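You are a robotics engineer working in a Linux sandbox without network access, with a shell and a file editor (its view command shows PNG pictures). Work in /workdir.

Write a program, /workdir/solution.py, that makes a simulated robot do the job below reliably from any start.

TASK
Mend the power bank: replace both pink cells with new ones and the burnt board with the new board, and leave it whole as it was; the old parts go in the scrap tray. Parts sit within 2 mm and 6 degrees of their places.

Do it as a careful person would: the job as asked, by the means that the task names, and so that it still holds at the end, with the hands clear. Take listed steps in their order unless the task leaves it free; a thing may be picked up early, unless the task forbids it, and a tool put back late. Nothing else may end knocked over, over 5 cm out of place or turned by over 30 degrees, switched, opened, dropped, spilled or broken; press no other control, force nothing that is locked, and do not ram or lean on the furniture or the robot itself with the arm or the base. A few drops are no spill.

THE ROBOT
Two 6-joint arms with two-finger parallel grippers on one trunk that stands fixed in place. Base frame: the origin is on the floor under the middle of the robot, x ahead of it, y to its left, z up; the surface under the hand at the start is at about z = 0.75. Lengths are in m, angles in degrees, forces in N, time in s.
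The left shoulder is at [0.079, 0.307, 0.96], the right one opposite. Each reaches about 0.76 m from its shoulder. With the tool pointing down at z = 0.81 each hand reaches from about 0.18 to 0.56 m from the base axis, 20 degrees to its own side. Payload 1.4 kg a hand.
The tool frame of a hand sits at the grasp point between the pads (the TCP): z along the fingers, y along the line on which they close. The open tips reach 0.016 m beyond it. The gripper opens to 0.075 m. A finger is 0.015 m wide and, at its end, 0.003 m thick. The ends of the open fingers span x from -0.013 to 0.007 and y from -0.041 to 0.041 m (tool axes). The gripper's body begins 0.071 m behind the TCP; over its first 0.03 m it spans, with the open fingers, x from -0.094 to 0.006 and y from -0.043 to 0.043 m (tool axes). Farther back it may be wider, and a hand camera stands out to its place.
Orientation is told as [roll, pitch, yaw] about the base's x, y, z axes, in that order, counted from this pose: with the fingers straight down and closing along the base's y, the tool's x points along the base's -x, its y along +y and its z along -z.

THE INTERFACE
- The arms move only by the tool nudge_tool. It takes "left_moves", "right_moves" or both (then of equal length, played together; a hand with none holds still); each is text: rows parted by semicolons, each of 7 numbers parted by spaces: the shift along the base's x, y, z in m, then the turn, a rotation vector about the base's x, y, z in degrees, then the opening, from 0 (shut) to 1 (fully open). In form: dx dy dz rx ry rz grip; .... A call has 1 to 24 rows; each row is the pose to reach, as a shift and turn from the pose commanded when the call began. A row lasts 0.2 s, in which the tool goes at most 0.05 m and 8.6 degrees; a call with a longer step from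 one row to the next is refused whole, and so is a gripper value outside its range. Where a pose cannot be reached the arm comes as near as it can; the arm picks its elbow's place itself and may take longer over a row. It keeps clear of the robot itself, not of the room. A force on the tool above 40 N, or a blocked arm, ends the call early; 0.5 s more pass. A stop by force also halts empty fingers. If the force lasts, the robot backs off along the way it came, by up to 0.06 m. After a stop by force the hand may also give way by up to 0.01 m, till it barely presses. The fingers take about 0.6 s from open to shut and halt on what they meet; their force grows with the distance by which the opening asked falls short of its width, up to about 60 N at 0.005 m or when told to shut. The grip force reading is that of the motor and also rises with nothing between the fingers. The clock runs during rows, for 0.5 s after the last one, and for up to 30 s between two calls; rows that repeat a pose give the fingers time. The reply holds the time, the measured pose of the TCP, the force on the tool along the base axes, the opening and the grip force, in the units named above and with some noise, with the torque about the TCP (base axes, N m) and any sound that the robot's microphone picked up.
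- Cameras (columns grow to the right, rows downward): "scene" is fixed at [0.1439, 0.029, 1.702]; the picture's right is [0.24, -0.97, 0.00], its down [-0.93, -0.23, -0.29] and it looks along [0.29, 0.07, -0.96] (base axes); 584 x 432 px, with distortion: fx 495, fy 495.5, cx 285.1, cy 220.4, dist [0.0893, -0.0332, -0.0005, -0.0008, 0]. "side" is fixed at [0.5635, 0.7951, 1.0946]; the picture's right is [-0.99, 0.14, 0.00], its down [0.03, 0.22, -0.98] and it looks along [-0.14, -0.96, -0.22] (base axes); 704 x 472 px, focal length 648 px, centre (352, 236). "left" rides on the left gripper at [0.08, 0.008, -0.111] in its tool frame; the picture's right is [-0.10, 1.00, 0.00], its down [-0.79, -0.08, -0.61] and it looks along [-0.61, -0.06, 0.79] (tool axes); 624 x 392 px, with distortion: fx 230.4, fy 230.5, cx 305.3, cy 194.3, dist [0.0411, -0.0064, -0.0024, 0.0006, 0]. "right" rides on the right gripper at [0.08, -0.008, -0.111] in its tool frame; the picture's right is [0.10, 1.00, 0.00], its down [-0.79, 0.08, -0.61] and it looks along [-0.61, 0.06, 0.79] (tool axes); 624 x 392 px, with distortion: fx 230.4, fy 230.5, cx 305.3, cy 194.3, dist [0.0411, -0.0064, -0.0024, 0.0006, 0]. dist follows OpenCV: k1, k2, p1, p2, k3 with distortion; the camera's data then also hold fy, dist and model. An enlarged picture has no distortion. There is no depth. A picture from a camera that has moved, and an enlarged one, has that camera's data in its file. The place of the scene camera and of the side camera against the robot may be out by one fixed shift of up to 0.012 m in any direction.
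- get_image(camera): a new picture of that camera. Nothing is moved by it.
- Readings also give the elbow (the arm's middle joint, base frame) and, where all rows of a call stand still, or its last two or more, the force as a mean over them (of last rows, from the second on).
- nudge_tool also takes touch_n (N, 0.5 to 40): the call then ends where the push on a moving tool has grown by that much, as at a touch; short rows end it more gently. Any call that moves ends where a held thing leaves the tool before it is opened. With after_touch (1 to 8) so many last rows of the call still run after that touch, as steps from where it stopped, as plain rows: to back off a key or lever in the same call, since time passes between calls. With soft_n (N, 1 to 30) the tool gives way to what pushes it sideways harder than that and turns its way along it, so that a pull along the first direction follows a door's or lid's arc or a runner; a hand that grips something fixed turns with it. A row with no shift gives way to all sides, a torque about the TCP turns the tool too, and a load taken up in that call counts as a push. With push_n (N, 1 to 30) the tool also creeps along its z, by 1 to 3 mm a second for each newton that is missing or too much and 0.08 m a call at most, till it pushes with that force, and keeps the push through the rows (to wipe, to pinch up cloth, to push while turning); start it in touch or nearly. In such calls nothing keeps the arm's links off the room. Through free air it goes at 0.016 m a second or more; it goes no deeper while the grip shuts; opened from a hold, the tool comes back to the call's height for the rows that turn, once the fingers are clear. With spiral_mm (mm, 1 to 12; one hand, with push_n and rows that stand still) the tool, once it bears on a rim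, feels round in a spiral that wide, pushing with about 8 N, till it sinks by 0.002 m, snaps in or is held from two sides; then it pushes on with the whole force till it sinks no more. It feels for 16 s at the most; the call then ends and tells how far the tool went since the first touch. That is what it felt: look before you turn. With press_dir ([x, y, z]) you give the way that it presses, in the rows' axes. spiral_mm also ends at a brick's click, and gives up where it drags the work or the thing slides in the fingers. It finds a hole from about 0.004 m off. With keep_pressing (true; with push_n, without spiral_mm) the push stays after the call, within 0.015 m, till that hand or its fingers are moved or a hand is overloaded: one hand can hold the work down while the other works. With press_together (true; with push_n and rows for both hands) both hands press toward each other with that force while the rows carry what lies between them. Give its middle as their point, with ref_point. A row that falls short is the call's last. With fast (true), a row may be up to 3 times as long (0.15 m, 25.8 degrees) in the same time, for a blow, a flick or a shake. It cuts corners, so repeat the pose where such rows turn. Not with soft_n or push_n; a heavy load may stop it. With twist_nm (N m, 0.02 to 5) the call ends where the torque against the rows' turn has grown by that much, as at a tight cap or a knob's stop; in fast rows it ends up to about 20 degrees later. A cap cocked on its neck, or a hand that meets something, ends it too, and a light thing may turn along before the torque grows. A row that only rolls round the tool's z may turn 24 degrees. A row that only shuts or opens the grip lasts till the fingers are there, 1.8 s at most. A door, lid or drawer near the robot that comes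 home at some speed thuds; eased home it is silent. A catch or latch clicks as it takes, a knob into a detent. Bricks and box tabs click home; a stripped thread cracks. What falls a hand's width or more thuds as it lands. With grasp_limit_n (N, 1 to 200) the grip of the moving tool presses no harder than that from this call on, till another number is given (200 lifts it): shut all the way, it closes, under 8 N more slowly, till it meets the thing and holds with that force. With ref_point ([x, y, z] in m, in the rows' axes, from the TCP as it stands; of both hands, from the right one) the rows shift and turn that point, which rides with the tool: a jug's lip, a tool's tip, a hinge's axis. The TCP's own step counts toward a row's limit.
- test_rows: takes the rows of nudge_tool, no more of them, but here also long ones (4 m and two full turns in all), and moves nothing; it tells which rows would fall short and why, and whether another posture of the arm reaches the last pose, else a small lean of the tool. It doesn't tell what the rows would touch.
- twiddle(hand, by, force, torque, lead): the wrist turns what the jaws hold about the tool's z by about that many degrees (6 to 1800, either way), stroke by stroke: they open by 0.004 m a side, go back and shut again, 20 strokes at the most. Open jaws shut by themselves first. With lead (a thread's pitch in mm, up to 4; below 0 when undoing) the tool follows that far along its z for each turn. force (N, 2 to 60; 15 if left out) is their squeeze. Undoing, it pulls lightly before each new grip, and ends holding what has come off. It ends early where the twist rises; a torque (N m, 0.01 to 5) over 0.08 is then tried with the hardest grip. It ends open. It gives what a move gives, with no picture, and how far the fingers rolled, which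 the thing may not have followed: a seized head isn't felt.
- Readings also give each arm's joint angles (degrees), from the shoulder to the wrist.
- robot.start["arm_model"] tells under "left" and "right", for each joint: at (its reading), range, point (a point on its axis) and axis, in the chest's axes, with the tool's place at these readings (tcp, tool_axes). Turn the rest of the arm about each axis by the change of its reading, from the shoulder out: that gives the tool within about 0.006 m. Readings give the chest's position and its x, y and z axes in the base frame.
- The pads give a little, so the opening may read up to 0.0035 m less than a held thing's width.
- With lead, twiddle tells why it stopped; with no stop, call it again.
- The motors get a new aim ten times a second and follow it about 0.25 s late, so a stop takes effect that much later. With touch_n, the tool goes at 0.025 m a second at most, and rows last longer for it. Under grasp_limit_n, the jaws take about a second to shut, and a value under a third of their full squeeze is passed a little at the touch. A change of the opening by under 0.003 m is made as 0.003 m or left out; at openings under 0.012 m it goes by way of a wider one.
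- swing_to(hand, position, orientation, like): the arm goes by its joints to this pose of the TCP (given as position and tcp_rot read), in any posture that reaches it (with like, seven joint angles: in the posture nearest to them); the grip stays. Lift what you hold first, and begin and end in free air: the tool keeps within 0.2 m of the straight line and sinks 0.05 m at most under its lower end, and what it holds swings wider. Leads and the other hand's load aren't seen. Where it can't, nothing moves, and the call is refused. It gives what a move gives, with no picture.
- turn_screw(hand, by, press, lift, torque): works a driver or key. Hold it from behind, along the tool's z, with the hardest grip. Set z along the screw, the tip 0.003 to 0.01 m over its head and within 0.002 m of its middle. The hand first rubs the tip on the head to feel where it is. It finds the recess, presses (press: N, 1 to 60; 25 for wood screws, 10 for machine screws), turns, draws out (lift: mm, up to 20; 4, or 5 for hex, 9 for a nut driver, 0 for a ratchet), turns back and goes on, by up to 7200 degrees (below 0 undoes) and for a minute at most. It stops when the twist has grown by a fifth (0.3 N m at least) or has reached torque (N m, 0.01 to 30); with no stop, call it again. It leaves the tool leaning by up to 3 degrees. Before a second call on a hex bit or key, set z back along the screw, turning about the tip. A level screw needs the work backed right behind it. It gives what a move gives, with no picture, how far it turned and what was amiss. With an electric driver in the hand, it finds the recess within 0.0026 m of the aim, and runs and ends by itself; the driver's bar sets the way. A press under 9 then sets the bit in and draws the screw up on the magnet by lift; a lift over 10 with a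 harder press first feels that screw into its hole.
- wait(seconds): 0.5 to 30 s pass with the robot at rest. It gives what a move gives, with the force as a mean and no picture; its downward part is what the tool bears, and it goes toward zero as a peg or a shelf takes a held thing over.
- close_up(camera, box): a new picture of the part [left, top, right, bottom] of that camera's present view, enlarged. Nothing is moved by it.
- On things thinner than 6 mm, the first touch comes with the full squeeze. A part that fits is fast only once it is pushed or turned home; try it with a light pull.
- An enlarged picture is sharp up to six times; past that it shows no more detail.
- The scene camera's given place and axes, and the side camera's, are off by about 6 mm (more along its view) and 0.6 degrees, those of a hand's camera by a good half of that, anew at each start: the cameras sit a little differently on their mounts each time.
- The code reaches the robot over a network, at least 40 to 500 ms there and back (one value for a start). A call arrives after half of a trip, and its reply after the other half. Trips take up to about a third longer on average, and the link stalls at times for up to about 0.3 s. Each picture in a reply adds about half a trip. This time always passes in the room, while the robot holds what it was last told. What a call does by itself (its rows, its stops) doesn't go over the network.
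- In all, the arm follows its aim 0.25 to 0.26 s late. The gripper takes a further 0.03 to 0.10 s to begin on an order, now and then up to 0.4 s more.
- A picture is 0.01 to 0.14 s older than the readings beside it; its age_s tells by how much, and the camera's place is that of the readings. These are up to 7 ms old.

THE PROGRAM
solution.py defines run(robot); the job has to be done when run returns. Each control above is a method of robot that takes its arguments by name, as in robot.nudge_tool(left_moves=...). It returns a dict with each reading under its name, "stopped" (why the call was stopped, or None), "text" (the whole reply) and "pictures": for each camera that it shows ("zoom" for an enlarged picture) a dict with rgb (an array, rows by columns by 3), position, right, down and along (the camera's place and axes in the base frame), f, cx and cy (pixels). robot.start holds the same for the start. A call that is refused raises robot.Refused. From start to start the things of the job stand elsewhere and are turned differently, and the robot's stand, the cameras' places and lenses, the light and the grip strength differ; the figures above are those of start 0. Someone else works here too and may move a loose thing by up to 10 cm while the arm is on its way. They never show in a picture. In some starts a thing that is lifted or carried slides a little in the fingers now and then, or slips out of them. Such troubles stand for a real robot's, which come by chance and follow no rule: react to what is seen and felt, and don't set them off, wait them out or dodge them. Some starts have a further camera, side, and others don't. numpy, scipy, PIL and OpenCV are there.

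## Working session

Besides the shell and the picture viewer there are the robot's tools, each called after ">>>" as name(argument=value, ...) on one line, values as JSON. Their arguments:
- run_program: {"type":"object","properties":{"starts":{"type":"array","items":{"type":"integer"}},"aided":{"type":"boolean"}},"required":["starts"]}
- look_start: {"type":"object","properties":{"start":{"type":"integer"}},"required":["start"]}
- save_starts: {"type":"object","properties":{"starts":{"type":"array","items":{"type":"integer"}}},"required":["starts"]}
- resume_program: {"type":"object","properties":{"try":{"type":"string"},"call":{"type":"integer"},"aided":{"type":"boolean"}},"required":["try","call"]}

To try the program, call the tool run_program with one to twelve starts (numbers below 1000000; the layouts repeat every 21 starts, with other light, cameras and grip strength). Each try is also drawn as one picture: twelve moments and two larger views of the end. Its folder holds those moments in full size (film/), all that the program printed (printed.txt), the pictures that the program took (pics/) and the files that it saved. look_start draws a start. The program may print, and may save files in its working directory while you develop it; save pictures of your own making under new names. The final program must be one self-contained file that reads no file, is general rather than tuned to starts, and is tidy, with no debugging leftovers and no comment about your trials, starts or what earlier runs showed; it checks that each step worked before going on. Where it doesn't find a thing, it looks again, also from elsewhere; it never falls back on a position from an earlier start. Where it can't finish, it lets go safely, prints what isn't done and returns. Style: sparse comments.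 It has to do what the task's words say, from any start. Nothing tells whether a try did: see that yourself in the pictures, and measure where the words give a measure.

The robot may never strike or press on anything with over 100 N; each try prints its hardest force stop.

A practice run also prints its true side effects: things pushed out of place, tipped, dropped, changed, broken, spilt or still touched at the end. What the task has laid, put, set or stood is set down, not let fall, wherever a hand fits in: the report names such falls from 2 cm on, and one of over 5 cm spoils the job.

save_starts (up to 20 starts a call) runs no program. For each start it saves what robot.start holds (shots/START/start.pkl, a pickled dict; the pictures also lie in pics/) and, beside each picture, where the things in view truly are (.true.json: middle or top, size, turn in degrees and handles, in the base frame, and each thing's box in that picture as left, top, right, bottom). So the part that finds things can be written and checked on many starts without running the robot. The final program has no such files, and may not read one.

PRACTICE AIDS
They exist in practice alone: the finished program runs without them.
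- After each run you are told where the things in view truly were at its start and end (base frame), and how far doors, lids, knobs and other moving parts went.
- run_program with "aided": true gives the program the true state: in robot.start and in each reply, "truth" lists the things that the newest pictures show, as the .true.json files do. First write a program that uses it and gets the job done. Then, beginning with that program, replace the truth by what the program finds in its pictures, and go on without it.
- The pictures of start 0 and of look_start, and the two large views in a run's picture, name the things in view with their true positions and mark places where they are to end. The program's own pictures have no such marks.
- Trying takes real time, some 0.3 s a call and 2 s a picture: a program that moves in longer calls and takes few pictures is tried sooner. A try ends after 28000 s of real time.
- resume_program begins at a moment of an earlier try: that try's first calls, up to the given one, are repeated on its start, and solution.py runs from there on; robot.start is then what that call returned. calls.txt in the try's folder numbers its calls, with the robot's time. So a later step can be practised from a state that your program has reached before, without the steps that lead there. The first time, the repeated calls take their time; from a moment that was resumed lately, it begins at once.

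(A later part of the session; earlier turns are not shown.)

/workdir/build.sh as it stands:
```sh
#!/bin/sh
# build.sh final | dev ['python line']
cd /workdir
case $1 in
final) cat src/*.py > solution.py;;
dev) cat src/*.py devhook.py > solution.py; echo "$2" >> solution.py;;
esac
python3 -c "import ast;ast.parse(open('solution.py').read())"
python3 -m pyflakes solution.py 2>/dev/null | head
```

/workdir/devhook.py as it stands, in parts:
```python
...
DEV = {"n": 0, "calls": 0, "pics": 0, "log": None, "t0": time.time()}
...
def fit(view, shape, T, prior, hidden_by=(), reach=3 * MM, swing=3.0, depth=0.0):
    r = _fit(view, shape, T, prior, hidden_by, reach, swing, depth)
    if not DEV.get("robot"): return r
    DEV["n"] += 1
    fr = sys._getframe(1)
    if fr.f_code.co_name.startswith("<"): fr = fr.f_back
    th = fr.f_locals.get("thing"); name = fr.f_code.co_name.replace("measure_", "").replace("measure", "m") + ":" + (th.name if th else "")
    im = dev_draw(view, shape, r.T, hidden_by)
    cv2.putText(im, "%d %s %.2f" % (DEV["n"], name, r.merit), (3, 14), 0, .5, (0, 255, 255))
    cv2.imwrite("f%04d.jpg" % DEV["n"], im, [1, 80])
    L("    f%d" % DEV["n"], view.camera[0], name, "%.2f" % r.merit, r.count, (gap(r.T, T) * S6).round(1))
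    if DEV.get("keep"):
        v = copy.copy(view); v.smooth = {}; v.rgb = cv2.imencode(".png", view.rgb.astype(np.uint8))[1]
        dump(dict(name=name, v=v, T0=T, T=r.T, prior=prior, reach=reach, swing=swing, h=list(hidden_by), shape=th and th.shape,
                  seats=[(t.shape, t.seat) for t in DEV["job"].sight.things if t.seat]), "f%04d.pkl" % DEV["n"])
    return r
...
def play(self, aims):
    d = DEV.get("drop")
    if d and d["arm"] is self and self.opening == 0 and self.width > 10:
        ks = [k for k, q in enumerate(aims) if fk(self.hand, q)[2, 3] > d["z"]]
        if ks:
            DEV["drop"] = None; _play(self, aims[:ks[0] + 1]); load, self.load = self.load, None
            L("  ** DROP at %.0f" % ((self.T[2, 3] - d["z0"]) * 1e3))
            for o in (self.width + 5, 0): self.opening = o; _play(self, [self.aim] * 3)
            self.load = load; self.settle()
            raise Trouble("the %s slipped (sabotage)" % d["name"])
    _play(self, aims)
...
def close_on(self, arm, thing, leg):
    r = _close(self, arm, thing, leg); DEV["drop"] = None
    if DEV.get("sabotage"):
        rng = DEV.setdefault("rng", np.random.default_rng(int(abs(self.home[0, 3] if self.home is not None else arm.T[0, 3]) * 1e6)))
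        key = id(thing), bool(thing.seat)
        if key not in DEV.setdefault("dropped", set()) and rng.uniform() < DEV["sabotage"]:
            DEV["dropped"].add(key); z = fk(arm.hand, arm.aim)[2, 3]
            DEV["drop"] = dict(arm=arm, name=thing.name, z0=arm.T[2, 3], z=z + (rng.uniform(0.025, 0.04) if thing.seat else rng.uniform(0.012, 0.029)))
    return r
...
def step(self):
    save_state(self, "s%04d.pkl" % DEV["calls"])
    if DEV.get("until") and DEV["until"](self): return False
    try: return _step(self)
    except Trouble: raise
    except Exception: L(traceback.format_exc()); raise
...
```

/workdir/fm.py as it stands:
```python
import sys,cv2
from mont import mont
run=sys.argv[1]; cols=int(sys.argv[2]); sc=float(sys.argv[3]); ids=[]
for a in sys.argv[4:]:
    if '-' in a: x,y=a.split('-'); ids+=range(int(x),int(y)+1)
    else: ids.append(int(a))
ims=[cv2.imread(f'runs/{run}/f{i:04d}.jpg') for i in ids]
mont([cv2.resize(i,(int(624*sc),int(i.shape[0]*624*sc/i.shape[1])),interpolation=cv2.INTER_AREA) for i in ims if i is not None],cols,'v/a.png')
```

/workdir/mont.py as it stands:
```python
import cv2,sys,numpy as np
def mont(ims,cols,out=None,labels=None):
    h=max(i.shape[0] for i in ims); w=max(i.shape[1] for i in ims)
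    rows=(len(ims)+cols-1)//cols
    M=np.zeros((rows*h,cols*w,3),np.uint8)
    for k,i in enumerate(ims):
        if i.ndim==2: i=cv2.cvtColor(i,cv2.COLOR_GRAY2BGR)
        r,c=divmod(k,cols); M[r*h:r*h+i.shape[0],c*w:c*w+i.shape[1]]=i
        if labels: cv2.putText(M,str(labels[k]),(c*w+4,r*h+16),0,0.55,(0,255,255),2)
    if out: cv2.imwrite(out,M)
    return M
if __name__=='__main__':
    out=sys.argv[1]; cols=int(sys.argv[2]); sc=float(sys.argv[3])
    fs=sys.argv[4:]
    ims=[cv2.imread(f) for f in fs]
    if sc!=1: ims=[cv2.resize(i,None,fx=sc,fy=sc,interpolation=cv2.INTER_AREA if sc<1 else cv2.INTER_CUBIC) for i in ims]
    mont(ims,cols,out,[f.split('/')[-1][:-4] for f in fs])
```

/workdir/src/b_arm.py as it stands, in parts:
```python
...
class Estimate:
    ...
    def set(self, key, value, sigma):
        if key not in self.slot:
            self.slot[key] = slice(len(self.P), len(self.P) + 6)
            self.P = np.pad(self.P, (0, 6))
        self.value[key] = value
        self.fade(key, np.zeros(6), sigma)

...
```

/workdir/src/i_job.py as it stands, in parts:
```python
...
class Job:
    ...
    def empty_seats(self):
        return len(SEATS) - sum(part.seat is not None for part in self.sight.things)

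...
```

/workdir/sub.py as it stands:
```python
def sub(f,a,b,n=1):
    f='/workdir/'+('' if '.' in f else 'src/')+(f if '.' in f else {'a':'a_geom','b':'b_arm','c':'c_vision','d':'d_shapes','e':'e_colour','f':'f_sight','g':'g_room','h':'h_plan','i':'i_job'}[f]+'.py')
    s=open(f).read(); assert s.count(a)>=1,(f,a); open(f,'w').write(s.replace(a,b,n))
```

```bash
cd /workdir && ./lg 057_start110 1 16 | grep -v "^AT\|^  way"; ./ctx 052_start106 10 0 | grep -v "^  way" | sed -n '/RECOVER/,$p' | tail -42; ./ctx 052_start107 6 0 | grep -B7 "not to be"
```

```text
PULL_OUT c295 pink cell [right cost 9.0 A tilt -18 roll 0/0 last [401.  77.] 26]
HOLD_CASE c295 left [57. -7.] 60 
  down [ 1.7 -0.6 -0.2 -0.7 -0.2 -0. ] q [25. 55. 89. 12. 37. 33.] F [ 0.1 -0.5 -0.7]
  press 22  -> [ 1. 2.1 -5.3 1. -0.4 0.4] over 113
  down [ 0.4 -0.4 0.2 0.1 0. -0.1] q [ 29. 41. 95. 42. 73. -86.] F [ 0. 0.2 -1.2]
  grip 0 -> 16.8
    lift 8 [ 0.2 -0.4 0.7 -0. 0.1 0. ] w 16.8 F [-0.7 -0.3 3.1] | holder [46. -2.6 21.1] w 0.0
    lift 16 [-0.7 -0.7 0.9 -0.1 0.3 -0. ] w 16.8 F [-1.4 -0.9 7.5] | holder [46. -2.5 21.1] w 0.0
  >> c326 nudge_tool  heard: pop
    lift 24 [-0.8 -0.7 19.4 -0.1 0.2 0.3] w 16.8 F [-0.3 -0.1 2.1] | holder [46.2 -2.6 21.1] w 0.0
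SET_DOWN c333 pink cell [402.  77.] 26 scrap tray
--
    f283 l m:power bank 0.79 608 [-0.3 -0.3 0.7 0.6 -0.2 -0.1]
   TRUE [0. 0. 0.] yaw 0 tilt 0
PICK_UP c904 lid [left cost 1.5 A tilt -10 roll 0/0 last [396.  36.] -122]
  way left cost 0.0 top 82
    f284 l m:lid 0.32 64 [-15. -0.1 -0.8 -0.1 0.2 1.9]
    f285 l m:lid 0.40 78 [-23. -15. -0.6 -0.3 0.1 1.9]
  !! c906 the lid is not to be seen
```

```bash
cd /workdir && grep -v "^    wait\|^  way" runs/052_start106/log.txt | grep -A62 "burnt board slipped" | cut -c1-150
```

```text
  !! c501 the burnt board slipped (sabotage)
RECOVER c501
TRACE c507 burnt board board
FIND c507 burnt board
    f156 l trial:burnt board 0.85 155 [ 1.2 -3.2 4. -0.6 0. -19. ]
    f157 l trial:burnt board 0.25 10 [ -6.1 -10.4 -14.6 -3.9 1.9 10.4]
    f158 l trial:burnt board 0.75 86 [ 1.2 -3.1 4.1 -1.3 -0.3 -18.6]
PUSH_AGAIN c509 new cell
    f159 l m:power bank 0.71 339 [-0. -1.9 0.3 -0.3 0.3 -0.9]
    f160 l m:power bank 0.69 293 [-0.5 -0.1 -0.3 -0.2 0.4 -0.1]
  down [ 0. 0.2 -2. 0.2 -0. -0.1] q [ 31. 58. 62. 56. 88. -51.] F [ 0.6 0.1 -2.8]
  press 6  -> [-0.6 0.8 -1.1 -0.1 0.2 0.1] over 21
  press 12  -> [-0.8 -0. -2. 0.1 0.5 -0. ] over 43
  press 18  -> [-0.8 -1.1 -1.7 -0. 0.1 -0.1] over 65
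  press 25  -> [-2.4 0.3 -3.4 0.1 0.4 -0.1] over 88
PUSH_AGAIN c527 new cell
    f161 l m:power bank 0.70 326 [ 0. 0.8 1. -0.4 0.2 0. ]
    f162 l m:power bank 0.66 278 [-0.1 0.6 -0.5 -0.2 0.2 -0.1]
  down [-1.2 -0.7 -2.2 -0.2 0.3 0.1] q [ 31. 58. 62. 57. 88. -51.] F [ 0.7 -0.1 -2.5]
  press 6  -> [-0.6 -0.8 -1. -0.1 0.2 0. ] over 21
  press 12  -> [-0.6 -0.6 -1.8 -0.1 0.1 -0.1] over 43
  press 18  -> [-0.9 -0.3 -2. -0.2 -0.1 0. ] over 65
  press 25  -> [-1. -0.3 -2.1 0.1 0.2 -0.1] over 90
PUSH_AGAIN c543 new cell
    f163 l m:power bank 0.75 477 [1.3 1.2 1. 0. 0.1 0.4]
    f164 l m:power bank 0.76 487 [-0.5 0.2 -0.2 0.4 0.1 0. ]
  down [ 0.2 0.5 -1. -0. -0.1 0.1] q [ 26. 55. 66. 46. 76. -54.] F [ 0.8 -0.4 -3. ]
  press 6  -> [-0.7 0. -0.9 -0. 0. -0.1] over 28
  press 12  -> [-1.3 -0.3 -2.1 0.2 0.1 -0.1] over 55
  press 18  -> [-2.6 -0.6 -2.4 0.3 0.4 -0.2] over 82
  press 25  -> [-2.5 1.4 -3.4 0.8 0.4 -0. ] over 111
PUSH_AGAIN c559 new cell
    f165 l m:power bank 0.75 478 [-0.1 0.4 0.8 -0. 0.2 0.1]
    f166 l m:power bank 0.75 477 [-0.4 0.4 -0.5 0.3 0.2 -0. ]
  down [-0.3 -0.7 -0.9 -0.2 -0.2 0. ] q [ 26. 55. 66. 46. 76. -54.] F [ 0.9 -0.4 -2.2]
  press 6  -> [-0.7 -0.5 -0.8 0.2 0.2 -0.2] over 28
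  press 12  -> [-1.8 0.6 -2.4 0.2 0.1 -0. ] over 54
  >> c571 nudge_tool stopped in row 5 (left hand): the force on the tool passed its limit at 40 N (the readings are from after the stop); the commande
  !! c572 the left arm was stopped: stopped in row 5 (left hand): the force on the tool passed its limit at 40 N (the readings are from after the stop
RECOVER c572
PUSH_AGAIN c573 new cell
    f167 l m:power bank 0.56 252 [ 5.7 -4.6 2. 0.8 -0.4 5.4]
    f168 l m:power bank 0.56 252 [ 5.7 -4.6 2. 0.8 -0.4 5.4]
    f169 l m:power bank 0.53 224 [ 0.4 0.8 0.2 1.2 -0.2 -0. ]
    f170 l m:power bank 0.53 225 [ 0.4 0.8 0.2 1.2 -0.2 -0. ]
  down [-0.1 0.3 -1.3 0.1 0.1 0. ] q [ 32. 64. 50. 62. 88. -75.] F [ 0.6 -0.1 -2.3]
  press 6  -> [-1.1 -0.7 -2.2 -0.1 0.3 0. ] over 25
  press 12  -> [-0.5 -0.2 -1.9 -0. 0.2 0. ] over 52
  press 18  -> [-1.1 0.3 -2.3 0.1 0.3 -0. ] over 77
  press 25  -> [-2.2 -0.8 -3.3 -0. 0.2 -0.1] over 106
PULL_OUT c589 burnt board [left cost 9.1 A tilt -45 roll 0/0 last [479. -88.] 3]
HOLD_CASE c589 right [50.  0.] -90 
    f171 r m:power bank 0.59 269 [ 0.5 1. 1. 0.1 -0.2 -0.1]
    f172 r m:power bank 0.60 276 [ 0.5 1. 1. 0.1 -0.2 -0.1]
    f173 r m:power bank 0.59 258 [ 0.1 -0.1 -0. 0.1 -0.2 -0.1]
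    f174 r m:power bank 0.60 266 [ 0.1 -0.1 -0. 0.1 -0.2 -0.1]
  down [-0.2 0.2 -0.6 0.2 -0. -0.1] q [31. 62. 54. 51. 80. 50.] F [ 0.2 0.4 -1.2]
  press 23  -> [-2.5 -2.3 -6.5 -0.9 0.7 0.2] over 112
    f175 l m:power bank 0.51 286 [-1.2 1.6 0.9 1. -0.5 0.2]
    f176 l m:power bank 0.51 289 [-1.2 1.6 0.9 1. -0.5 0.2]
    f177 l m:power bank 0.49 265 [ 0.3 1.3 0.1 0.9 -0.3 -0. ]
    f178 l m:power bank 0.50 269 [ 0.3 1.4 0.2 0.9 -0.3 -0. ]
  !! c613 the power bank is not to be seen
```

```bash
cd /workdir && cat > e.py <<'E'
from sub import sub
sub('i','''        loose = [part for part in self.pushable if self.link.unsnapped > self.empty_seats() and (part is self.lid or not self.lid.seat)]
''','''        unlatched = self.link.unsnapped > self.empty_seats() and not self.pulled
        loose = [part for part in self.pushable if unlatched and (part is self.lid or not self.lid.seat)]
''')
sub('i','''            self.attempt = self.watched = self.pulled = None
            try:
                if not self.step():
                    return
                self.setbacks = 0
''','''            self.attempt = self.watched = None
            try:
                if not self.step():
                    return
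                self.setbacks, self.pulled = 0, None
''')
E
python3 e.py
python3 - <<'E'
s=open('/workdir/devhook.py').read()
s=s.replace('''        if ks:
            DEV["drop"] = None;''','''        if "frac" in d: ks = [int(d["frac"] * len(aims))] if sys._getframe(2).f_code.co_name == "go" and len(aims) > 4 else []
        if ks:
            DEV["drop"] = None;''')
s=s.replace('''    return r
Job.close_on = close_on''','''            if rng.uniform() < DEV.get("midair", 0): DEV["drop"]["frac"] = rng.uniform(0.15, 0.99)
    return r
Job.close_on = close_on''')
s=s.replace('if key not in DEV.setdefault("dropped", set()) and','if thing.kind != "case" and key not in DEV.setdefault("dropped", set()) and')
open('/workdir/devhook.py','w').write(s)
E
./build.sh dev 'DEV["keep"]=1; DEV["sabotage"]=0.4; DEV["midair"]=0.7; PATIENCE=40'
```

```text
(no output)
```

>>> run_program(starts=[134,135,136,137,138,139], aided=true)

```text
start 134: the program ran to its end; ended at 5157 s after 3796 calls; force stops 0; side effects: none; picture: runs/058_start134/film.png
truly, at the start (base frame, m): power bank case middle [0.383, -0.085, 0.763], turned -144.0 degrees; new board middle [0.375, 0.048, 0.766], turned -90.0 degrees; new green cell middle [0.482, 0.102, 0.759], turned -25.0 degrees; new green cell middle [0.402, 0.265, 0.759], turned 160.0 degrees; white power bank lid middle [0.395, -0.076, 0.768], turned -144.0 degrees; scrap tray top [0.535, -0.17, 0.754], turned -172.0 degrees; white spares tray middle [0.363, 0.088, 0.756], turned -90.0 degrees; red scrap tray middle [0.535, -0.17, 0.765], turned -172.0 degrees; warmer switch middle [0.587, 0.064, 0.783], slid to -0.0 (shut 0.0, open 0.016); blue bottle cap middle [0.638, -0.371, 1.061], turned -50.0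 degrees; large water bottle middle [0.638, -0.371, 0.907], turned -50.0 degrees
truly, at the end (base frame, m): power bank case middle [0.381, -0.066, 0.763], turned -87.0 degrees; new board middle [0.378, -0.015, 0.763], turned -87.0 degrees; new green cell middle [0.397, -0.065, 0.763], turned -88.0 degrees; new green cell middle [0.365, -0.066, 0.763], turned -87.0 degrees; yellow cell clip middle [0.381, -0.066, 0.767], turned -87.0 degrees; white power bank lid middle [0.422, -0.17, 0.759], turned 17.0 degrees; pink cell middle [0.561, -0.161, 0.763], turned -54.0 degrees; pink cell middle [0.551, -0.212, 0.763], turned 6.0 degrees; burnt board middle [0.529, -0.171, 0.758], turned 7.0 degrees; scrap tray top [0.542, -0.173, 0.754], turned -174.0 degrees; blue bottle cap middle [0.638, -0.371, 1.061], turned -50.0 degrees; antistatic brush middle [0.518, 0.499, 0.804], turned -86.0 degrees; large water bottle middle [0.638, -0.371, 0.907], turned -50.0 degrees; clear beaker middle [0.595, 0.405, 0.853], turned -90.0 degrees
truly, parts that move: warmer switch slides from 0 (shut) to 16 (open) mm: -0 at the start, -0 to -0 on the way, -0 at the end
Setback: the fingers do not get down beside the cell clip
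Setback: the cell clip does not snap in
Setback: the cell clip does not snap in
Setback: the cell clip slipped (sabotage)
Setback: the lid slipped (sabotage)
Setback: the lid does not snap in
Setback: the lid does not snap in
Setback: the power bank is not to be seen
Setback: the power bank is not to be seen
Setback: the lid does not snap in
Setback: the lid does not snap in
Setback: the lid does not snap in
Setback: the lid does not snap in
Setback: the lid does not snap in
Setback: the lid does not snap in
Setback: the lid does not snap in
Setback: the lid does not snap in
Setback: the power bank is not to be seen
Setback: the power bank is not to be seen
Setback: the lid does not snap in
Setback: the lid does not snap in
Setback: the lid does not snap in
Setback: the lid does not snap in
Setback: the lid does not snap in
Setback: the lid does not snap in
Setback: the lid does not snap in
Setback: the lid does not snap in
Setback: the lid does not snap in
Setback: the lid does not snap in
Setback: the lid does not snap in
Setback: the lid does not snap in
Setback: the lid does not snap in
Setback: the lid does not snap in
Setback: the lid does not snap in
Setback: the left arm was stopped: stopped in row 3 (left hand): the arm was blocked; the commanded pose is now the measured one
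Setback: the power bank is not to be seen
Setback: the power bank is not to be seen
Setback: the lid does not snap in
Setback: the lid does not snap in
Setback: the lid does not snap in
Giving up: the lid does not snap in
Not done: the lid is not in its place; the power bank is not back where it lay.
troubles 44 calls 3796 pics 937 real 4200 cpu 614

start 135: the program ran to its end; ended at 936 s after 634 calls; force stops 0; side effects: none; picture: runs/058_start135/film.png
truly, at the start (base frame, m): power bank case middle [0.412, -0.057, 0.763], turned -92.0 degrees; new board middle [0.439, 0.094, 0.766], turned -70.0 degrees; new green cell middle [0.559, -0.13, 0.759], turned 34.0 degrees; new green cell middle [0.282, 0.107, 0.759], turned -116.0 degrees; white power bank lid middle [0.412, -0.043, 0.768], turned -92.0 degrees; burnt board middle [0.413, -0.006, 0.763], turned -92.0 degrees; scrap tray top [0.405, -0.215, 0.754], turned -90.0 degrees; red scrap tray middle [0.405, -0.215, 0.765], turned -90.0 degrees; white spares tray middle [0.414, 0.128, 0.756], turned -70.0 degrees; large water bottle middle [0.638, -0.371, 0.907], turned -50.0 degrees; blue bottle cap middle [0.638, -0.371, 1.061], turned -50.0 degrees; warmer switch middle [0.587, 0.064, 0.783], slid to -0.0 (shut 0.0, open 0.016); screen warmer middle [0.67, 0.13, 0.785], turned -90.0 degrees; blue opening pick middle [0.589, 0.285, 0.75], turned -81.0 degrees; blue opening pick middle [0.629, 0.286, 0.75], turned -100.0 degrees; clear beaker middle [0.595, 0.405, 0.853], turned -90.0 degrees
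truly, at the end (base frame, m): power bank case middle [0.412, -0.047, 0.763], turned -93.0 degrees; new board middle [0.415, 0.004, 0.763], turned -92.0 degrees; new green cell middle [0.396, -0.046, 0.763], turned -93.0 degrees; new green cell middle [0.429, -0.048, 0.763], turned -93.0 degrees; yellow cell clip middle [0.412, -0.047, 0.767], turned -93.0 degrees; white power bank lid middle [0.413, -0.033, 0.768], turned -92.0 degrees; pink cell middle [0.423, -0.203, 0.763], turned 0.0 degrees; pink cell middle [0.423, -0.249, 0.763], turned 180.0 degrees; burnt board middle [0.379, -0.216, 0.758], turned 0.0 degrees; scrap tray top [0.406, -0.216, 0.754], turned -90.0 degrees; blue bottle cap middle [0.638, -0.371, 1.061], turned -50.0 degrees; red scrap tray middle [0.406, -0.216, 0.765], turned -90.0 degrees; clear beaker middle [0.595, 0.405, 0.853], turned -90.0 degrees; large water bottle middle [0.638, -0.371, 0.907], turned -50.0 degrees
truly, parts that move: warmer switch slides from 0 (shut) to 16 (open) mm: -0 at the start, -0 to -0 on the way, -0 at the end
Setback: the cell clip slipped (sabotage)
Setback: the pink cell slipped from the fingers
Setback: the new cell is not to be seen
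The power bank is mended.
troubles 3 calls 634 pics 170 real 833 cpu 114

start 136: the program ran to its end; ended at 1343 s after 742 calls; force stops 0; side effects: none; picture: runs/058_start136/film.png
truly, at the start (base frame, m): power bank case middle [0.461, -0.065, 0.763], turned -79.0 degrees; new board middle [0.495, 0.056, 0.766], turned -83.0 degrees; new green cell middle [0.597, 0.2, 0.759], turned 167.0 degrees; new green cell middle [0.606, 0.088, 0.759], turned -60.0 degrees; white power bank lid middle [0.458, -0.052, 0.768], turned -79.0 degrees; burnt board middle [0.451, -0.015, 0.763], turned -79.0 degrees; scrap tray top [0.635, -0.092, 0.754], turned -38.0 degrees; white spares tray middle [0.478, 0.095, 0.756], turned -83.0 degrees; antistatic brush middle [0.618, 0.499, 0.804], turned -86.0 degrees; red scrap tray middle [0.635, -0.092, 0.765], turned -38.0 degrees
truly, at the end (base frame, m): power bank case middle [0.461, -0.063, 0.763], turned -79.0 degrees; new board middle [0.452, -0.013, 0.763], turned -79.0 degrees; new green cell middle [0.445, -0.066, 0.763], turned -79.0 degrees; new green cell middle [0.477, -0.06, 0.763], turned -79.0 degrees; white power bank lid middle [0.459, -0.049, 0.768], turned -79.0 degrees; pink cell middle [0.663, -0.092, 0.763], turned -128.0 degrees; pink cell middle [0.626, -0.061, 0.763], turned -128.0 degrees; burnt board middle [0.622, -0.115, 0.758], turned 52.0 degrees; scrap tray top [0.637, -0.091, 0.754], turned -38.0 degrees
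truly, parts that move: warmer switch slides from 0 (shut) to 16 (open) mm: -0 at the start, -0 to -0 on the way, -0 at the end
Setback: the new cell slipped (sabotage)
Setback: the new cell is not to be seen
The power bank is mended.
troubles 2 calls 742 pics 199 real 981 cpu 115

start 137: the program ran to its end; ended at 807 s after 577 calls; force stops 0; side effects: none; picture: runs/058_start137/film.png
truly, at the start (base frame, m): power bank case middle [0.329, -0.01, 0.763], turned -128.0 degrees; new board middle [0.38, 0.169, 0.766], turned -79.0 degrees; new green cell middle [0.416, 0.331, 0.759], turned 14.0 degrees; new green cell middle [0.498, 0.155, 0.759], turned 67.0 degrees; white power bank lid middle [0.338, 0.001, 0.768], turned -128.0 degrees; burnt board middle [0.361, 0.03, 0.763], turned -128.0 degrees; scrap tray top [0.507, -0.031, 0.754], turned -107.0 degrees; white spares tray middle [0.36, 0.206, 0.756], turned -79.0 degrees; warmer switch middle [0.537, 0.164, 0.783], slid to -0.0 (shut 0.0, open 0.016); red scrap tray middle [0.507, -0.031, 0.765], turned -107.0 degrees; screen warmer middle [0.62, 0.23, 0.785], turned -90.0 degrees; large water bottle middle [0.588, -0.271, 0.907], turned -50.0 degrees; blue bottle cap middle [0.588, -0.271, 1.061], turned -50.0 degrees; blue opening pick middle [0.538, 0.385, 0.75], turned -81.0 degrees; blue opening pick middle [0.579, 0.386, 0.75], turned -100.0 degrees
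truly, at the end (base frame, m): power bank case middle [0.329, -0.005, 0.763], turned -127.0 degrees; new board middle [0.36, 0.035, 0.763], turned -129.0 degrees; new green cell middle [0.316, 0.004, 0.763], turned -127.0 degrees; new green cell middle [0.342, -0.015, 0.763], turned -127.0 degrees; yellow cell clip middle [0.329, -0.005, 0.767], turned -128.0 degrees; white power bank lid middle [0.338, 0.006, 0.768], turned -127.0 degrees; pink cell middle [0.52, -0.023, 0.763], turned -18.0 degrees; pink cell middle [0.511, -0.059, 0.763], turned -16.0 degrees; burnt board middle [0.563, -0.042, 0.758], turned -14.0 degrees; scrap tray top [0.519, -0.037, 0.754], turned -107.0 degrees; blue bottle cap middle [0.588, -0.271, 1.061], turned -50.0 degrees; large water bottle middle [0.588, -0.271, 0.907], turned -50.0 degrees; white spares tray middle [0.36, 0.206, 0.756], turned -79.0 degrees; clear beaker middle [0.545, 0.505, 0.853], turned -90.0 degrees
truly, parts that move: warmer switch slides from 0 (shut) to 16 (open) mm: -0 at the start, -0 to -0 on the way, -0 at the end
Setback: something is in the way of the burnt board
Setback: the cell clip slipped (sabotage)
The power bank is mended.
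troubles 2 calls 577 pics 153 real 761 cpu 94

start 138: the program ran to its end; ended at 912 s after 651 calls; force stops 0; side effects: none; picture: runs/058_start138/film.png
truly, at the start (base frame, m): power bank case middle [0.364, -0.078, 0.763], turned -129.0 degrees; new board middle [0.407, 0.101, 0.766], turned -85.0 degrees; new green cell middle [0.494, 0.02, 0.759], turned -173.0 degrees; new green cell middle [0.484, 0.197, 0.759], turned -49.0 degrees; white power bank lid middle [0.372, -0.067, 0.768], turned -129.0 degrees; burnt board middle [0.396, -0.038, 0.763], turned -129.0 degrees; scrap tray top [0.526, -0.109, 0.754], turned 128.0 degrees; white spares tray middle [0.391, 0.14, 0.756], turned -85.0 degrees; red scrap tray middle [0.526, -0.109, 0.765], turned 128.0 degrees; large water bottle middle [0.638, -0.371, 0.907], turned -50.0 degrees; blue bottle cap middle [0.638, -0.371, 1.061], turned -50.0 degrees; warmer switch middle [0.587, 0.064, 0.783], slid to -0.0 (shut 0.0, open 0.016)
truly, at the end (base frame, m): power bank case middle [0.361, -0.079, 0.763], turned -130.0 degrees; new board middle [0.393, -0.039, 0.763], turned -130.0 degrees; new green cell middle [0.348, -0.068, 0.763], turned -130.0 degrees; new green cell middle [0.373, -0.089, 0.763], turned -130.0 degrees; white power bank lid middle [0.369, -0.068, 0.768], turned -129.0 degrees; pink cell middle [0.511, -0.135, 0.763], turned -51.0 degrees; pink cell middle [0.543, -0.108, 0.763], turned -51.0 degrees; burnt board middle [0.559, -0.088, 0.758], turned -141.0 degrees; scrap tray top [0.528, -0.111, 0.754], turned 129.0 degrees; blue bottle cap middle [0.638, -0.371, 1.061], turned -50.0 degrees; antistatic brush middle [0.518, 0.499, 0.804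], turned -86.0 degrees; clear beaker middle [0.595, 0.405, 0.853], turned -90.0 degrees; white spares tray middle [0.391, 0.14, 0.756], turned -85.0 degrees; large water bottle middle [0.638, -0.371, 0.907], turned -50.0 degrees
truly, parts that move: warmer switch slides from 0 (shut) to 16 (open) mm: -0 at the start, -0 to -0 on the way, -0 at the end
Setback: the cell clip is not to be seen
Setback: the lid slipped (sabotage)
The power bank is mended.
troubles 2 calls 651 pics 192 real 838 cpu 117

start 139: the program ran to its end; ended at 1087 s after 728 calls; force stops 0; side effects: none; picture: runs/058_start139/film.png
truly, at the start (base frame, m): power bank case middle [0.503, -0.114, 0.763], turned -154.0 degrees; new board middle [0.487, 0.141, 0.766], turned -142.0 degrees; new green cell middle [0.556, 0.063, 0.759], turned 62.0 degrees; new green cell middle [0.582, 0.296, 0.759], turned -47.0 degrees; white power bank lid middle [0.516, -0.108, 0.768], turned -154.0 degrees; burnt board middle [0.549, -0.092, 0.763], turned -154.0 degrees; scrap tray top [0.354, -0.037, 0.754], turned 50.0 degrees; large water bottle middle [0.366, -0.325, 0.907], turned -95.0 degrees; blue bottle cap middle [0.366, -0.325, 1.061], turned -95.0 degrees; red scrap tray middle [0.354, -0.037, 0.765], turned 50.0 degrees; clear swing hood middle [0.473, -0.505, 0.943], turned to -0.0 degrees (shut 0.0, open 72.0); blue swing-hood box middle [0.482, -0.512, 0.912], turned -135.0 degrees; tall black gift box lid middle [0.563, -0.472, 0.946], turned -135.0 degrees; tall black gift box middle [0.563, -0.472, 0.92], turned -135.0 degrees; white glue spreader middle [0.629, -0.22, 0.753], turned -127.0 degrees; pink lip care carton middle [0.532, -0.551, 0.932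], turned -115.0 degrees
truly, at the end (base frame, m): power bank case middle [0.499, -0.117, 0.763], turned -154.0 degrees; new board middle [0.544, -0.094, 0.763], turned -154.0 degrees; new green cell middle [0.506, -0.131, 0.763], turned -154.0 degrees; new green cell middle [0.492, -0.102, 0.763], turned -154.0 degrees; yellow cell clip middle [0.499, -0.117, 0.767], turned -155.0 degrees; white power bank lid middle [0.511, -0.111, 0.768], turned -153.0 degrees; pink cell middle [0.328, -0.024, 0.763], turned -130.0 degrees; pink cell middle [0.352, -0.043, 0.763], turned -130.0 degrees; burnt board middle [0.384, -0.063, 0.758], turned -40.0 degrees; scrap tray top [0.353, -0.037, 0.754], turned 50.0 degrees; blue bottle cap middle [0.366, -0.325, 1.061], turned -95.0 degrees; large water bottle middle [0.366, -0.325, 0.907], turned -95.0 degrees; clear swing hood middle [0.473, -0.505, 0.943], turned to -0.0 degrees (shut 0.0, open 72.0); white lotion bottle cap middle [0.482, -0.609, 1.048], turned -108.0 degrees; blue swing-hood box middle [0.482, -0.512, 0.912], turned -135.0 degrees; steel wristwatch middle [0.35, -0.615, 0.899], turned -107.0 degrees
truly, parts that move: clear swing hood turns from 0 (shut) to 72 (open) degrees: -0 at the start, -0 to -0 on the way, -0 at the end; watch bracelet end turns from 0 (shut) to 100 (open) degrees: -0 at the start, -0 to -0 on the way, -0 at the end; warmer switch slides from 0 (shut) to 16 (open) mm: -0 at the start, -0 to -0 on the way, -0 at the end
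Setback: the new board slipped (sabotage)
The power bank is mended.
troubles 1 calls 728 pics 189 real 957 cpu 118
```

```bash
cd /workdir; grep -n '!!\|^P[IU][CLT]\|^SET\|^PUSH\|^LAY\|TRUE\|heard\|MOVED' runs/058_start134/log.txt | sed -n 1,95p | cut -c1-130
```

```text
23:PICK_UP c27 power bank [left cost 0.4 A tilt -18 roll 0/0 last [385. -80.] -100]
35:SET_DOWN c49 power bank [385. -80.] -100 
41:PULL_OUT c62 lid [left cost 4.8 A tilt -25 roll 0/0 mat [500. 220.] 60]
64:  >> c100 nudge_tool  heard: pop
67:SET_DOWN c106 lid [500. 200.] 45 
75:PULL_OUT c122 cell clip [left cost 3.3 A tilt -30 roll 0/0 mat [ 440. -120.] -15]
95:  >> c156 nudge_tool  heard: pop
98:SET_DOWN c162 cell clip [ 440. -120.] -15 
104:PULL_OUT c175 pink cell [left cost 11.7 A tilt -45 roll 0/0 last [ 561. -154.] -53]
122:  >> c205 nudge_tool  heard: pop
126:SET_DOWN c213 pink cell [ 561. -156.] -53 scrap tray
135:PICK_UP c228 new cell [left cost 0.0 A tilt -18 roll 0/0 last [398. -77.] -99]
144:PUT_IN c244 new cell left cell
156:  >> c260 nudge_tool  heard: snap
161:   TRUE [0. 0. 0.] yaw 0 tilt 3
168:PULL_OUT c271 pink cell [left cost 14.5 A tilt -30 roll 0/0 mat [ 380. -200.] -45]
183:  >> c298 nudge_tool  heard: pop
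186:SET_DOWN c305 pink cell [ 400. -200.] -45 
192:PICK_UP c318 pink cell [right cost 2.3 A tilt -18 roll 0/0 last [ 559. -218.] 7]
204:SET_DOWN c340 pink cell [ 559. -219.] 7 scrap tray
215:PICK_UP c357 new cell [left cost 11.7 B tilt -10 roll 0/0 mat [380. 220.] 75]
226:SET_DOWN c376 new cell [380. 220.] 75 
232:PICK_UP c389 new cell [left cost 0.0 A tilt -18 roll 0/0 last [363. -75.] -100]
241:PUT_IN c406 new cell right cell
254:  >> c425 nudge_tool  heard: snap
259:   TRUE [-1. -0.  0.] yaw 0 tilt 1
270:PULL_OUT c437 burnt board [left cost 11.6 A tilt -30 roll 0/0 mat [ 380. -200.] -75]
285:  >> c466 nudge_tool  heard: pop
288:SET_DOWN c472 burnt board [ 380. -200.] -75 
296:PICK_UP c487 burnt board [right cost 0.0 A tilt -18 roll 0/0 last [ 529. -175.] 6]
307:SET_DOWN c507 burnt board [ 529. -175.] 6 scrap tray
319:PICK_UP c524 new board [left cost 0.0 A tilt -18 roll 0/0 last [386. -28.] -101]
331:PUT_IN c546 new board board
344:  >> c563 nudge_tool  heard: snap
349:   TRUE [-0.  0.  0.] yaw 0 tilt 0
366:PICK_UP c577 cell clip [left cost 0.4 A tilt -25 roll 0/0 last [376. -79.] -101]
372:  !! c587 the fingers do not get down beside the cell clip
374:PICK_UP c590 cell clip [left cost 2.5 A tilt -40 roll 0/0 last [376. -79.] -101]
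388:PUT_IN c607 cell clip clip
436:  !! c681 the cell clip does not snap in
437:   TRUE [-0.  0.  2.] yaw -1 tilt 6
439:PUT_IN c682 cell clip clip
487:  !! c756 the cell clip does not snap in
488:   TRUE [-0.  0.  2.] yaw -2 tilt 6
574:  !! c811 the power bank cannot be found
575:SET_DOWN c811 cell clip [ 440. -100.] 0 
581:PICK_UP c825 cell clip [left cost 0.2 A tilt -25 roll 0/0 last [378. -80.] -100]
592:  !! c846 the cell clip slipped (sabotage)
605:PICK_UP c851 cell clip [left cost 8.2 A tilt -25 roll 0/0 last [378. -80.] -100]
616:PUT_IN c870 cell clip clip
641:  >> c907 nudge_tool  heard: snap
646:   TRUE [-0.  0.  0.] yaw 0 tilt 0
647:PICK_UP c914 lid [left cost 0.0 A tilt -18 roll 0/0 last [380. -67.] -99]
658:  !! c935 the lid slipped (sabotage)
664:PICK_UP c938 lid [left cost 13.7 B tilt 0 roll 0/0 mat [480. 220.] 75]
673:SET_DOWN c954 lid [480. 220.] 75 
680:PICK_UP c968 lid [left cost 0.0 A tilt -18 roll 0/0 last [380. -67.] -99]
694:PUT_IN c991 lid lid
735:  !! c1056 the lid does not snap in
736:   TRUE [ 3.  2. 19.] yaw -180 tilt 1
738:PUT_IN c1057 lid lid
783:  !! c1126 the lid does not snap in
784:   TRUE [ 2.  1. 19.] yaw -180 tilt 0
792:SET_DOWN c1137 lid [420. 220.] 0 
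801:PICK_UP c1152 lid [left cost 2.2 A tilt -0 roll 0/0 last [378. -59.] -98]
811:PUT_IN c1170 lid lid
816:  !! c1172 the power bank is not to be seen
817:   TRUE [-9. -2. 44.] yaw -180 tilt 1
827:PUT_IN c1186 lid lid
833:  !! c1189 the power bank is not to be seen
834:   TRUE [-8. -3. 44.] yaw -180 tilt 1
843:SET_DOWN c1201 lid [420. 220.] 0 
850:PICK_UP c1215 lid [left cost 4.8 A tilt -30 roll 0/0 last [376. -61.] -98]
859:PUT_IN c1231 lid lid
899:  !! c1295 the lid does not snap in
900:   TRUE [-0.  1.  1.] yaw -180 tilt 0
902:PUT_IN c1296 lid lid
947:  !! c1366 the lid does not snap in
948:   TRUE [ 8.  4. 17.] yaw -180 tilt 3
968:SET_DOWN c1384 lid [460. -60.] -105 
975:PICK_UP c1398 lid [right cost 4.7 B tilt 0 roll 0/0 last [375. -68.] -95]
987:PUT_IN c1419 lid lid
1031:  !! c1479 the lid does not snap in
1032:   TRUE [-0.  0.  2.] yaw -180 tilt 0
1034:PUT_IN c1480 lid lid
1083:  !! c1547 the lid does not snap in
1084:   TRUE [-0.  0.  1.] yaw -180 tilt 1
1118:  !! c1584 the power bank cannot be found
1119:PUT_IN c1584 lid lid
1169:  !! c1651 the lid does not snap in
1170:   TRUE [-0.  0.  2.] yaw 179 tilt 0
1172:LAY_ASIDE c1652 lid
1173:SET_DOWN c1652 lid [ 440. -120.] -105 
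1177:  MOVED red scrap tray [ 5. -3. 0.] c1662-1663
1180:PICK_UP c1665 lid [right cost 15.4 B tilt 20 roll 0/0 last [368. -71.] -96]
```

```bash
cd /workdir && sed -n '366,437p;647,680p' runs/058_start134/log.txt | grep -v "^  way\|wait" | cut -c1-130
```

```text
PICK_UP c577 cell clip [left cost 0.4 A tilt -25 roll 0/0 last [376. -79.] -101]
    f172 l m:cell clip 0.83 105 [-2.1 -3.5 2.5 0. -0.5 -0.3]
    f173 l m:cell clip 0.85 109 [-1.2 -0.6 -0.1 0.1 -0. -0.1]
    f174 l m:cell clip 0.84 110 [ 0.2 -0.1 -0.2 0.1 0.1 -0.1]
  down [ 0. -0.5 7.9 0.1 -0. -0. ] q [ 50. 67. 46. 50. 103. 30.] F [ 1.7 -1.2 -5.7]
  !! c587 the fingers do not get down beside the cell clip
RECOVER c587
PICK_UP c590 cell clip [left cost 2.5 A tilt -40 roll 0/0 last [376. -79.] -101]
    f175 l m:cell clip 0.85 112 [-1.1 0.8 0.7 0. -0. 0.1]
    f176 l m:cell clip 0.85 115 [ 0. -0.1 -0.3 0.2 0.2 0. ]
    f177 l m:cell clip 0.85 115 [-0. -0.2 -0.5 0.2 0.3 0. ]
    f178 l m:cell clip 0.74 86 [ 0.3 -0.1 -0.4 0.3 0.2 0.3]
    f179 l lies_otherwise: 0.49 53 [-2.6 1.3 1.3 0.9 0.8 2.1]
    f180 l lies_otherwise: 0.56 53 [-2.8 -8.2 2. 5. 17.9 -0.2]
    f181 l lies_otherwise: 0.42 29 [-24.6 7.6 8.7 -0.2 5.2 2.4]
    f182 l lies_otherwise: 0.42 29 [-24.6 7.6 8.7 -0.2 5.2 2.4]
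  down [ 0.8 -0.5 1.8 -0.2 -0.2 -0. ] q [ 53. 55. 76. 19. 112. 29.] F [ 1. -0.6 -1.9]
    fine [ 0.4 -0.9 0.3] F -1.7
  grip 0 -> 50.1
    f183 l held:cell clip 0.65 76 [ 0.4 0. -0.5 0.1 0.4 -0.6]
PUT_IN c607 cell clip clip
    f184 l held:cell clip 0.77 87 [ 0.1 0.2 -0.2 0. -0. -1. ]
    f185 l m:power bank 0.79 412 [ 2.3 0.3 -0.2 -0. 0. 0.3]
    f186 l held:cell clip 0.83 99 [ 0.2 0.6 -0.1 -0.2 -0.2 0.1]
    f187 l m:power bank 0.81 487 [ 0.3 0.3 -0.9 -0.1 0.3 0.1]
    f188 l held:cell clip 0.80 97 [-0. 0.6 -0.4 -0.7 -0.2 0.4]
    f189 l m:power bank 0.80 453 [-1.2 -0.9 -0.4 -0. 0. -0.2]
    f190 l held:cell clip 0.71 81 [ 0.4 -1.1 -0.2 5.5 -1.3 0.1]
    f191 l m:power bank 0.78 419 [-0.5 -0.9 -0.9 0.1 -0. -0.2]
  down [ 1. -0.6 1.4 -0.1 -0.2 -0.1] q [ 39. 44. 97. 16. 50. -53.] F [ 0.7 -0.8 -1. ]
  press 6 [ 1.1 -0.7 1.4 -0.1 -0.2 -0.1] -> [ 0.5 -1.3 -0.3 -0.3 0.2 -0.2] over 31
  press 12 [ 0.5 -1.3 -0.3 -0.3 0.2 -0.2] -> [ 0.2 -2.3 -1.8 -0.2 0.6 -0.4] over 64
  press 18 [ 0.2 -2.3 -1.8 -0.2 0.6 -0.4] -> [-2.6 -2.2 -3.6 -0.4 0.9 -0.1] over 94
  press 25 [-2.6 -2.2 -3.6 -0.4 0.9 -0.1] -> [-2.9 -2.5 -4.3 -0.5 1.2 -0. ] over 120
    f192 l held:cell clip 0.69 94 [-0.9 -0.1 0.1 0.5 -0.2 0.5]
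    f193 l m:power bank 0.76 432 [-1.2 0.3 -0.5 -0. 0. 0.5]
    f194 l held:cell clip 0.69 94 [-0.5 0.3 0.1 0.4 -0.2 0.8]
    f195 l m:power bank 0.75 423 [-0.2 -0.2 -0.2 -0.1 -0.1 0. ]
    f196 l held:cell clip 0.70 93 [-0.7 -0.4 -0.1 0.5 -0.4 1.7]
    f197 l m:power bank 0.73 379 [-0.2 0.4 -0.3 -0.1 -0.1 0.1]
  down [ 0.2 0.3 0.9 -0. -0.3 -0. ] q [ 38. 44. 97. 16. 49. -53.] F [ 0. -0.7 -0.8]
  press 6 [ 0.4 0.3 1. -0. -0.3 -0. ] -> [-0.1 0. -0.2 0.1 0. 0. ] over 32
  press 12 [-0.1 0. -0.2 0.1 0. 0. ] -> [-1.7 0.7 -1.8 0.3 0.3 0.1] over 64
  press 18 [-1.7 0.7 -1.8 0.3 0.3 0.1] -> [-2.3 -1.1 -3.5 0. 0.8 0.2] over 95
  press 25 [-2.3 -1.1 -3.5 0. 0.8 0.2] -> [-5.2 -2.1 -5.4 -0.3 1.2 0.3] over 117
    f198 l held:cell clip 0.67 94 [-0.4 0.8 0. 0.5 -0.1 0.3]
    f199 l m:power bank 0.75 424 [ 0.3 0.6 -0.3 -0.1 -0. -0.1]
    f200 l held:cell clip 0.68 97 [-0.4 0.3 0. 0.4 -0.2 0.7]
    f201 l m:power bank 0.76 441 [-0.5 -0. -0.4 -0. 0. -0. ]
    f202 l held:cell clip 0.69 93 [-0.4 -0.7 -0.1 -0. -0.4 1.7]
    f203 l m:power bank 0.72 360 [ 0. 0.4 -0.6 -0.1 -0.1 0. ]
  down [ 0.5 0.3 1.2 -0. -0.2 -0.1] q [ 38. 44. 97. 17. 49. -54.] F [ 0.3 -1.2 -1.5]
  press 6 [-0.2 0.3 1.3 -0. -0.2 -0.2] -> [-0. -0.8 -0.1 0.1 0.1 -0.2] over 31
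  press 12 [-0. -0.8 -0.1 0.1 0.1 -0.2] -> [-2.2 -0.1 -1.9 0.1 0.4 0. ] over 63
  press 18 [-2.2 -0.1 -1.9 0.1 0.4 0. ] -> [-2.6 -1.8 -3.4 0.1 0.7 -0. ] over 94
  press 25 [-2.6 -1.8 -3.4 0.1 0.7 -0. ] -> [-4.2 -2.5 -5. -0.1 1.1 0. ] over 118
    f204 l held:cell clip 0.65 91 [-0.4 -0.3 -0.1 0.4 -0.2 0.8]
    f205 l m:power bank 0.76 431 [-0.6 0.3 -0.2 -0.1 0.1 0.5]
    f206 l held:cell clip 0.68 90 [ 0.3 1.6 0.3 0.6 -0.3 0.6]
    f207 l m:power bank 0.76 427 [ 0.1 0.3 -0.4 -0. 0.1 0.1]
    f208 l held:cell clip 0.69 96 [-0.5 -1.4 -0. 0.3 -0.5 1.9]
    f209 l m:power bank 0.74 379 [-0.5 -0.2 -0.3 -0.1 0. -0. ]
  down [ 0.5 0.2 1. 0.2 -0.1 -0.2] q [ 39. 44. 97. 16. 49. -53.] F [ 0.1 -1.1 -1.3]
  press 6 [ 1.4 0.2 1.1 0.2 -0.1 -0.2] -> [ 0.6 0.2 0.3 0.3 0.1 -0. ] over 32
  press 12 [ 0.6 0.2 0.3 0.3 0.1 -0. ] -> [-0.5 0.1 -1.6 0.3 0.5 -0.1] over 64
  press 18 [-0.5 0.1 -1.6 0.3 0.5 -0.1] -> [-1.2 -1.2 -3.4 0. 0.9 0.1] over 95
  press 25 [-1.2 -1.2 -3.4 0. 0.9 0.1] -> [-2. -1.6 -4.3 -0.1 1.1 0.1] over 119
  !! c681 the cell clip does not snap in
   TRUE [-0.  0.  2.] yaw -1 tilt 6
PICK_UP c914 lid [left cost 0.0 A tilt -18 roll 0/0 last [380. -67.] -99]
    f349 l m:lid 0.76 166 [ 0.4 2.4 -3.1 1.3 -0.2 0.3]
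    f350 l m:lid 0.93 198 [ 2.2 2.4 -3.5 -0.2 1.1 -0.1]
    surprise lid [4.8 4.8 0. 0. 0. 1.5]
    f351 l m:lid 0.90 192 [ 0.2 0.5 -2. -0.2 0.8 0.1]
    f352 l m:lid 0.88 189 [-0.1 0.1 -1.2 -0.1 0.6 -0. ]
  down [-0.1 0.6 -0.9 0.2 0. -0.1] q [ 14. 48. 85. 42. 105. 56.] F [ 0.3 -0.1 -2.1]
  grip 0 -> 57.4
  ** DROP at 23
  !! c935 the lid slipped (sabotage)
RECOVER c935
FIND c936 lid
    f353 l trial:lid 0.77 167 [-0.9 -1.6 -2.7 1.7 -0.3 4.3]
    f354 l trial:lid 0.82 174 [ 0.7 -0.2 -3.4 0.1 1.1 4.2]
    f355 l trial:lid 0.82 174 [ 0.7 -0.2 -3.4 0.1 1.1 4.2]
PICK_UP c938 lid [left cost 13.7 B tilt 0 roll 0/0 mat [480. 220.] 75]
    f356 l m:lid 0.81 174 [ 0.2 1. -1.9 -0.3 0.4 0.1]
    f357 l m:lid 0.81 174 [ 0.1 0.4 -1.2 -0. 0.2 -0.1]
    f358 l m:lid 0.81 173 [ 0.1 0.1 -1. -0.1 0.1 0. ]
    f359 l m:lid 0.81 173 [-0. -0.3 -0.3 0. 0. 0. ]
  down [-0.2 0.4 0.9 -0.1 0.2 0.1] q [ 8. 57. 68. 60. 88. 51.] F [ 0.2 0.1 -0.7]
  grip 0 -> 57.4
    f360 l held:lid 0.67 128 [ 0.5 0.2 -1.3 0.2 0.2 -0.1]
SET_DOWN c954 lid [480. 220.] 75 
  down [ 1.3 0.3 -3.8 -0. 0.1 -0.1] q [ 15. 47. 88. 50. 89. -91.] F [ 0.1 0.2 -0.7]
  press 4 z -3.8 -> z -5.0 over 11
  grip 67 -> 67.2
    f361 l m:lid 0.80 173 [ 0.1 1.9 -4.6 0.4 0.6 0.1]
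    surprise lid [5. 5. 0. 0. 0. 1.]
PICK_UP c968 lid [left cost 0.0 A tilt -18 roll 0/0 last [380. -67.] -99]
```

```bash
cd /workdir && python3 fm.py 058_start134 3 1.0 353 354 357 174 188 190 191 196 197; grep -n "def reversals" -A8 src/*.py
```

```text
src/e_colour.py:61:def reversals(shape):
src/e_colour.py-62-    """Half turns that a shape may be mistaken by: about its middle, and about its largest patch."""
src/e_colour.py-63-    _, x, y = max(shape.paint, key=lambda patch: np.ptp(patch[1]) * np.ptp(patch[2]))
src/e_colour.py-64-    return [turn(2, 180)] + ([flat(sum(x) * MM, sum(y) * MM, 0, 180)] if abs(sum(x)) > 20 else [])
src/e_colour.py-65-
src/e_colour.py-66-
src/e_colour.py-67-def candidates(view, shape, z, window, count=14):
src/e_colour.py-68-    """The level poses in a window of the bench at which a view shows a shape's colours best."""
src/e_colour.py-69-    step = 2 * MM if norm(shape.high - shape.low) < 0.09 else 3 * MM
```

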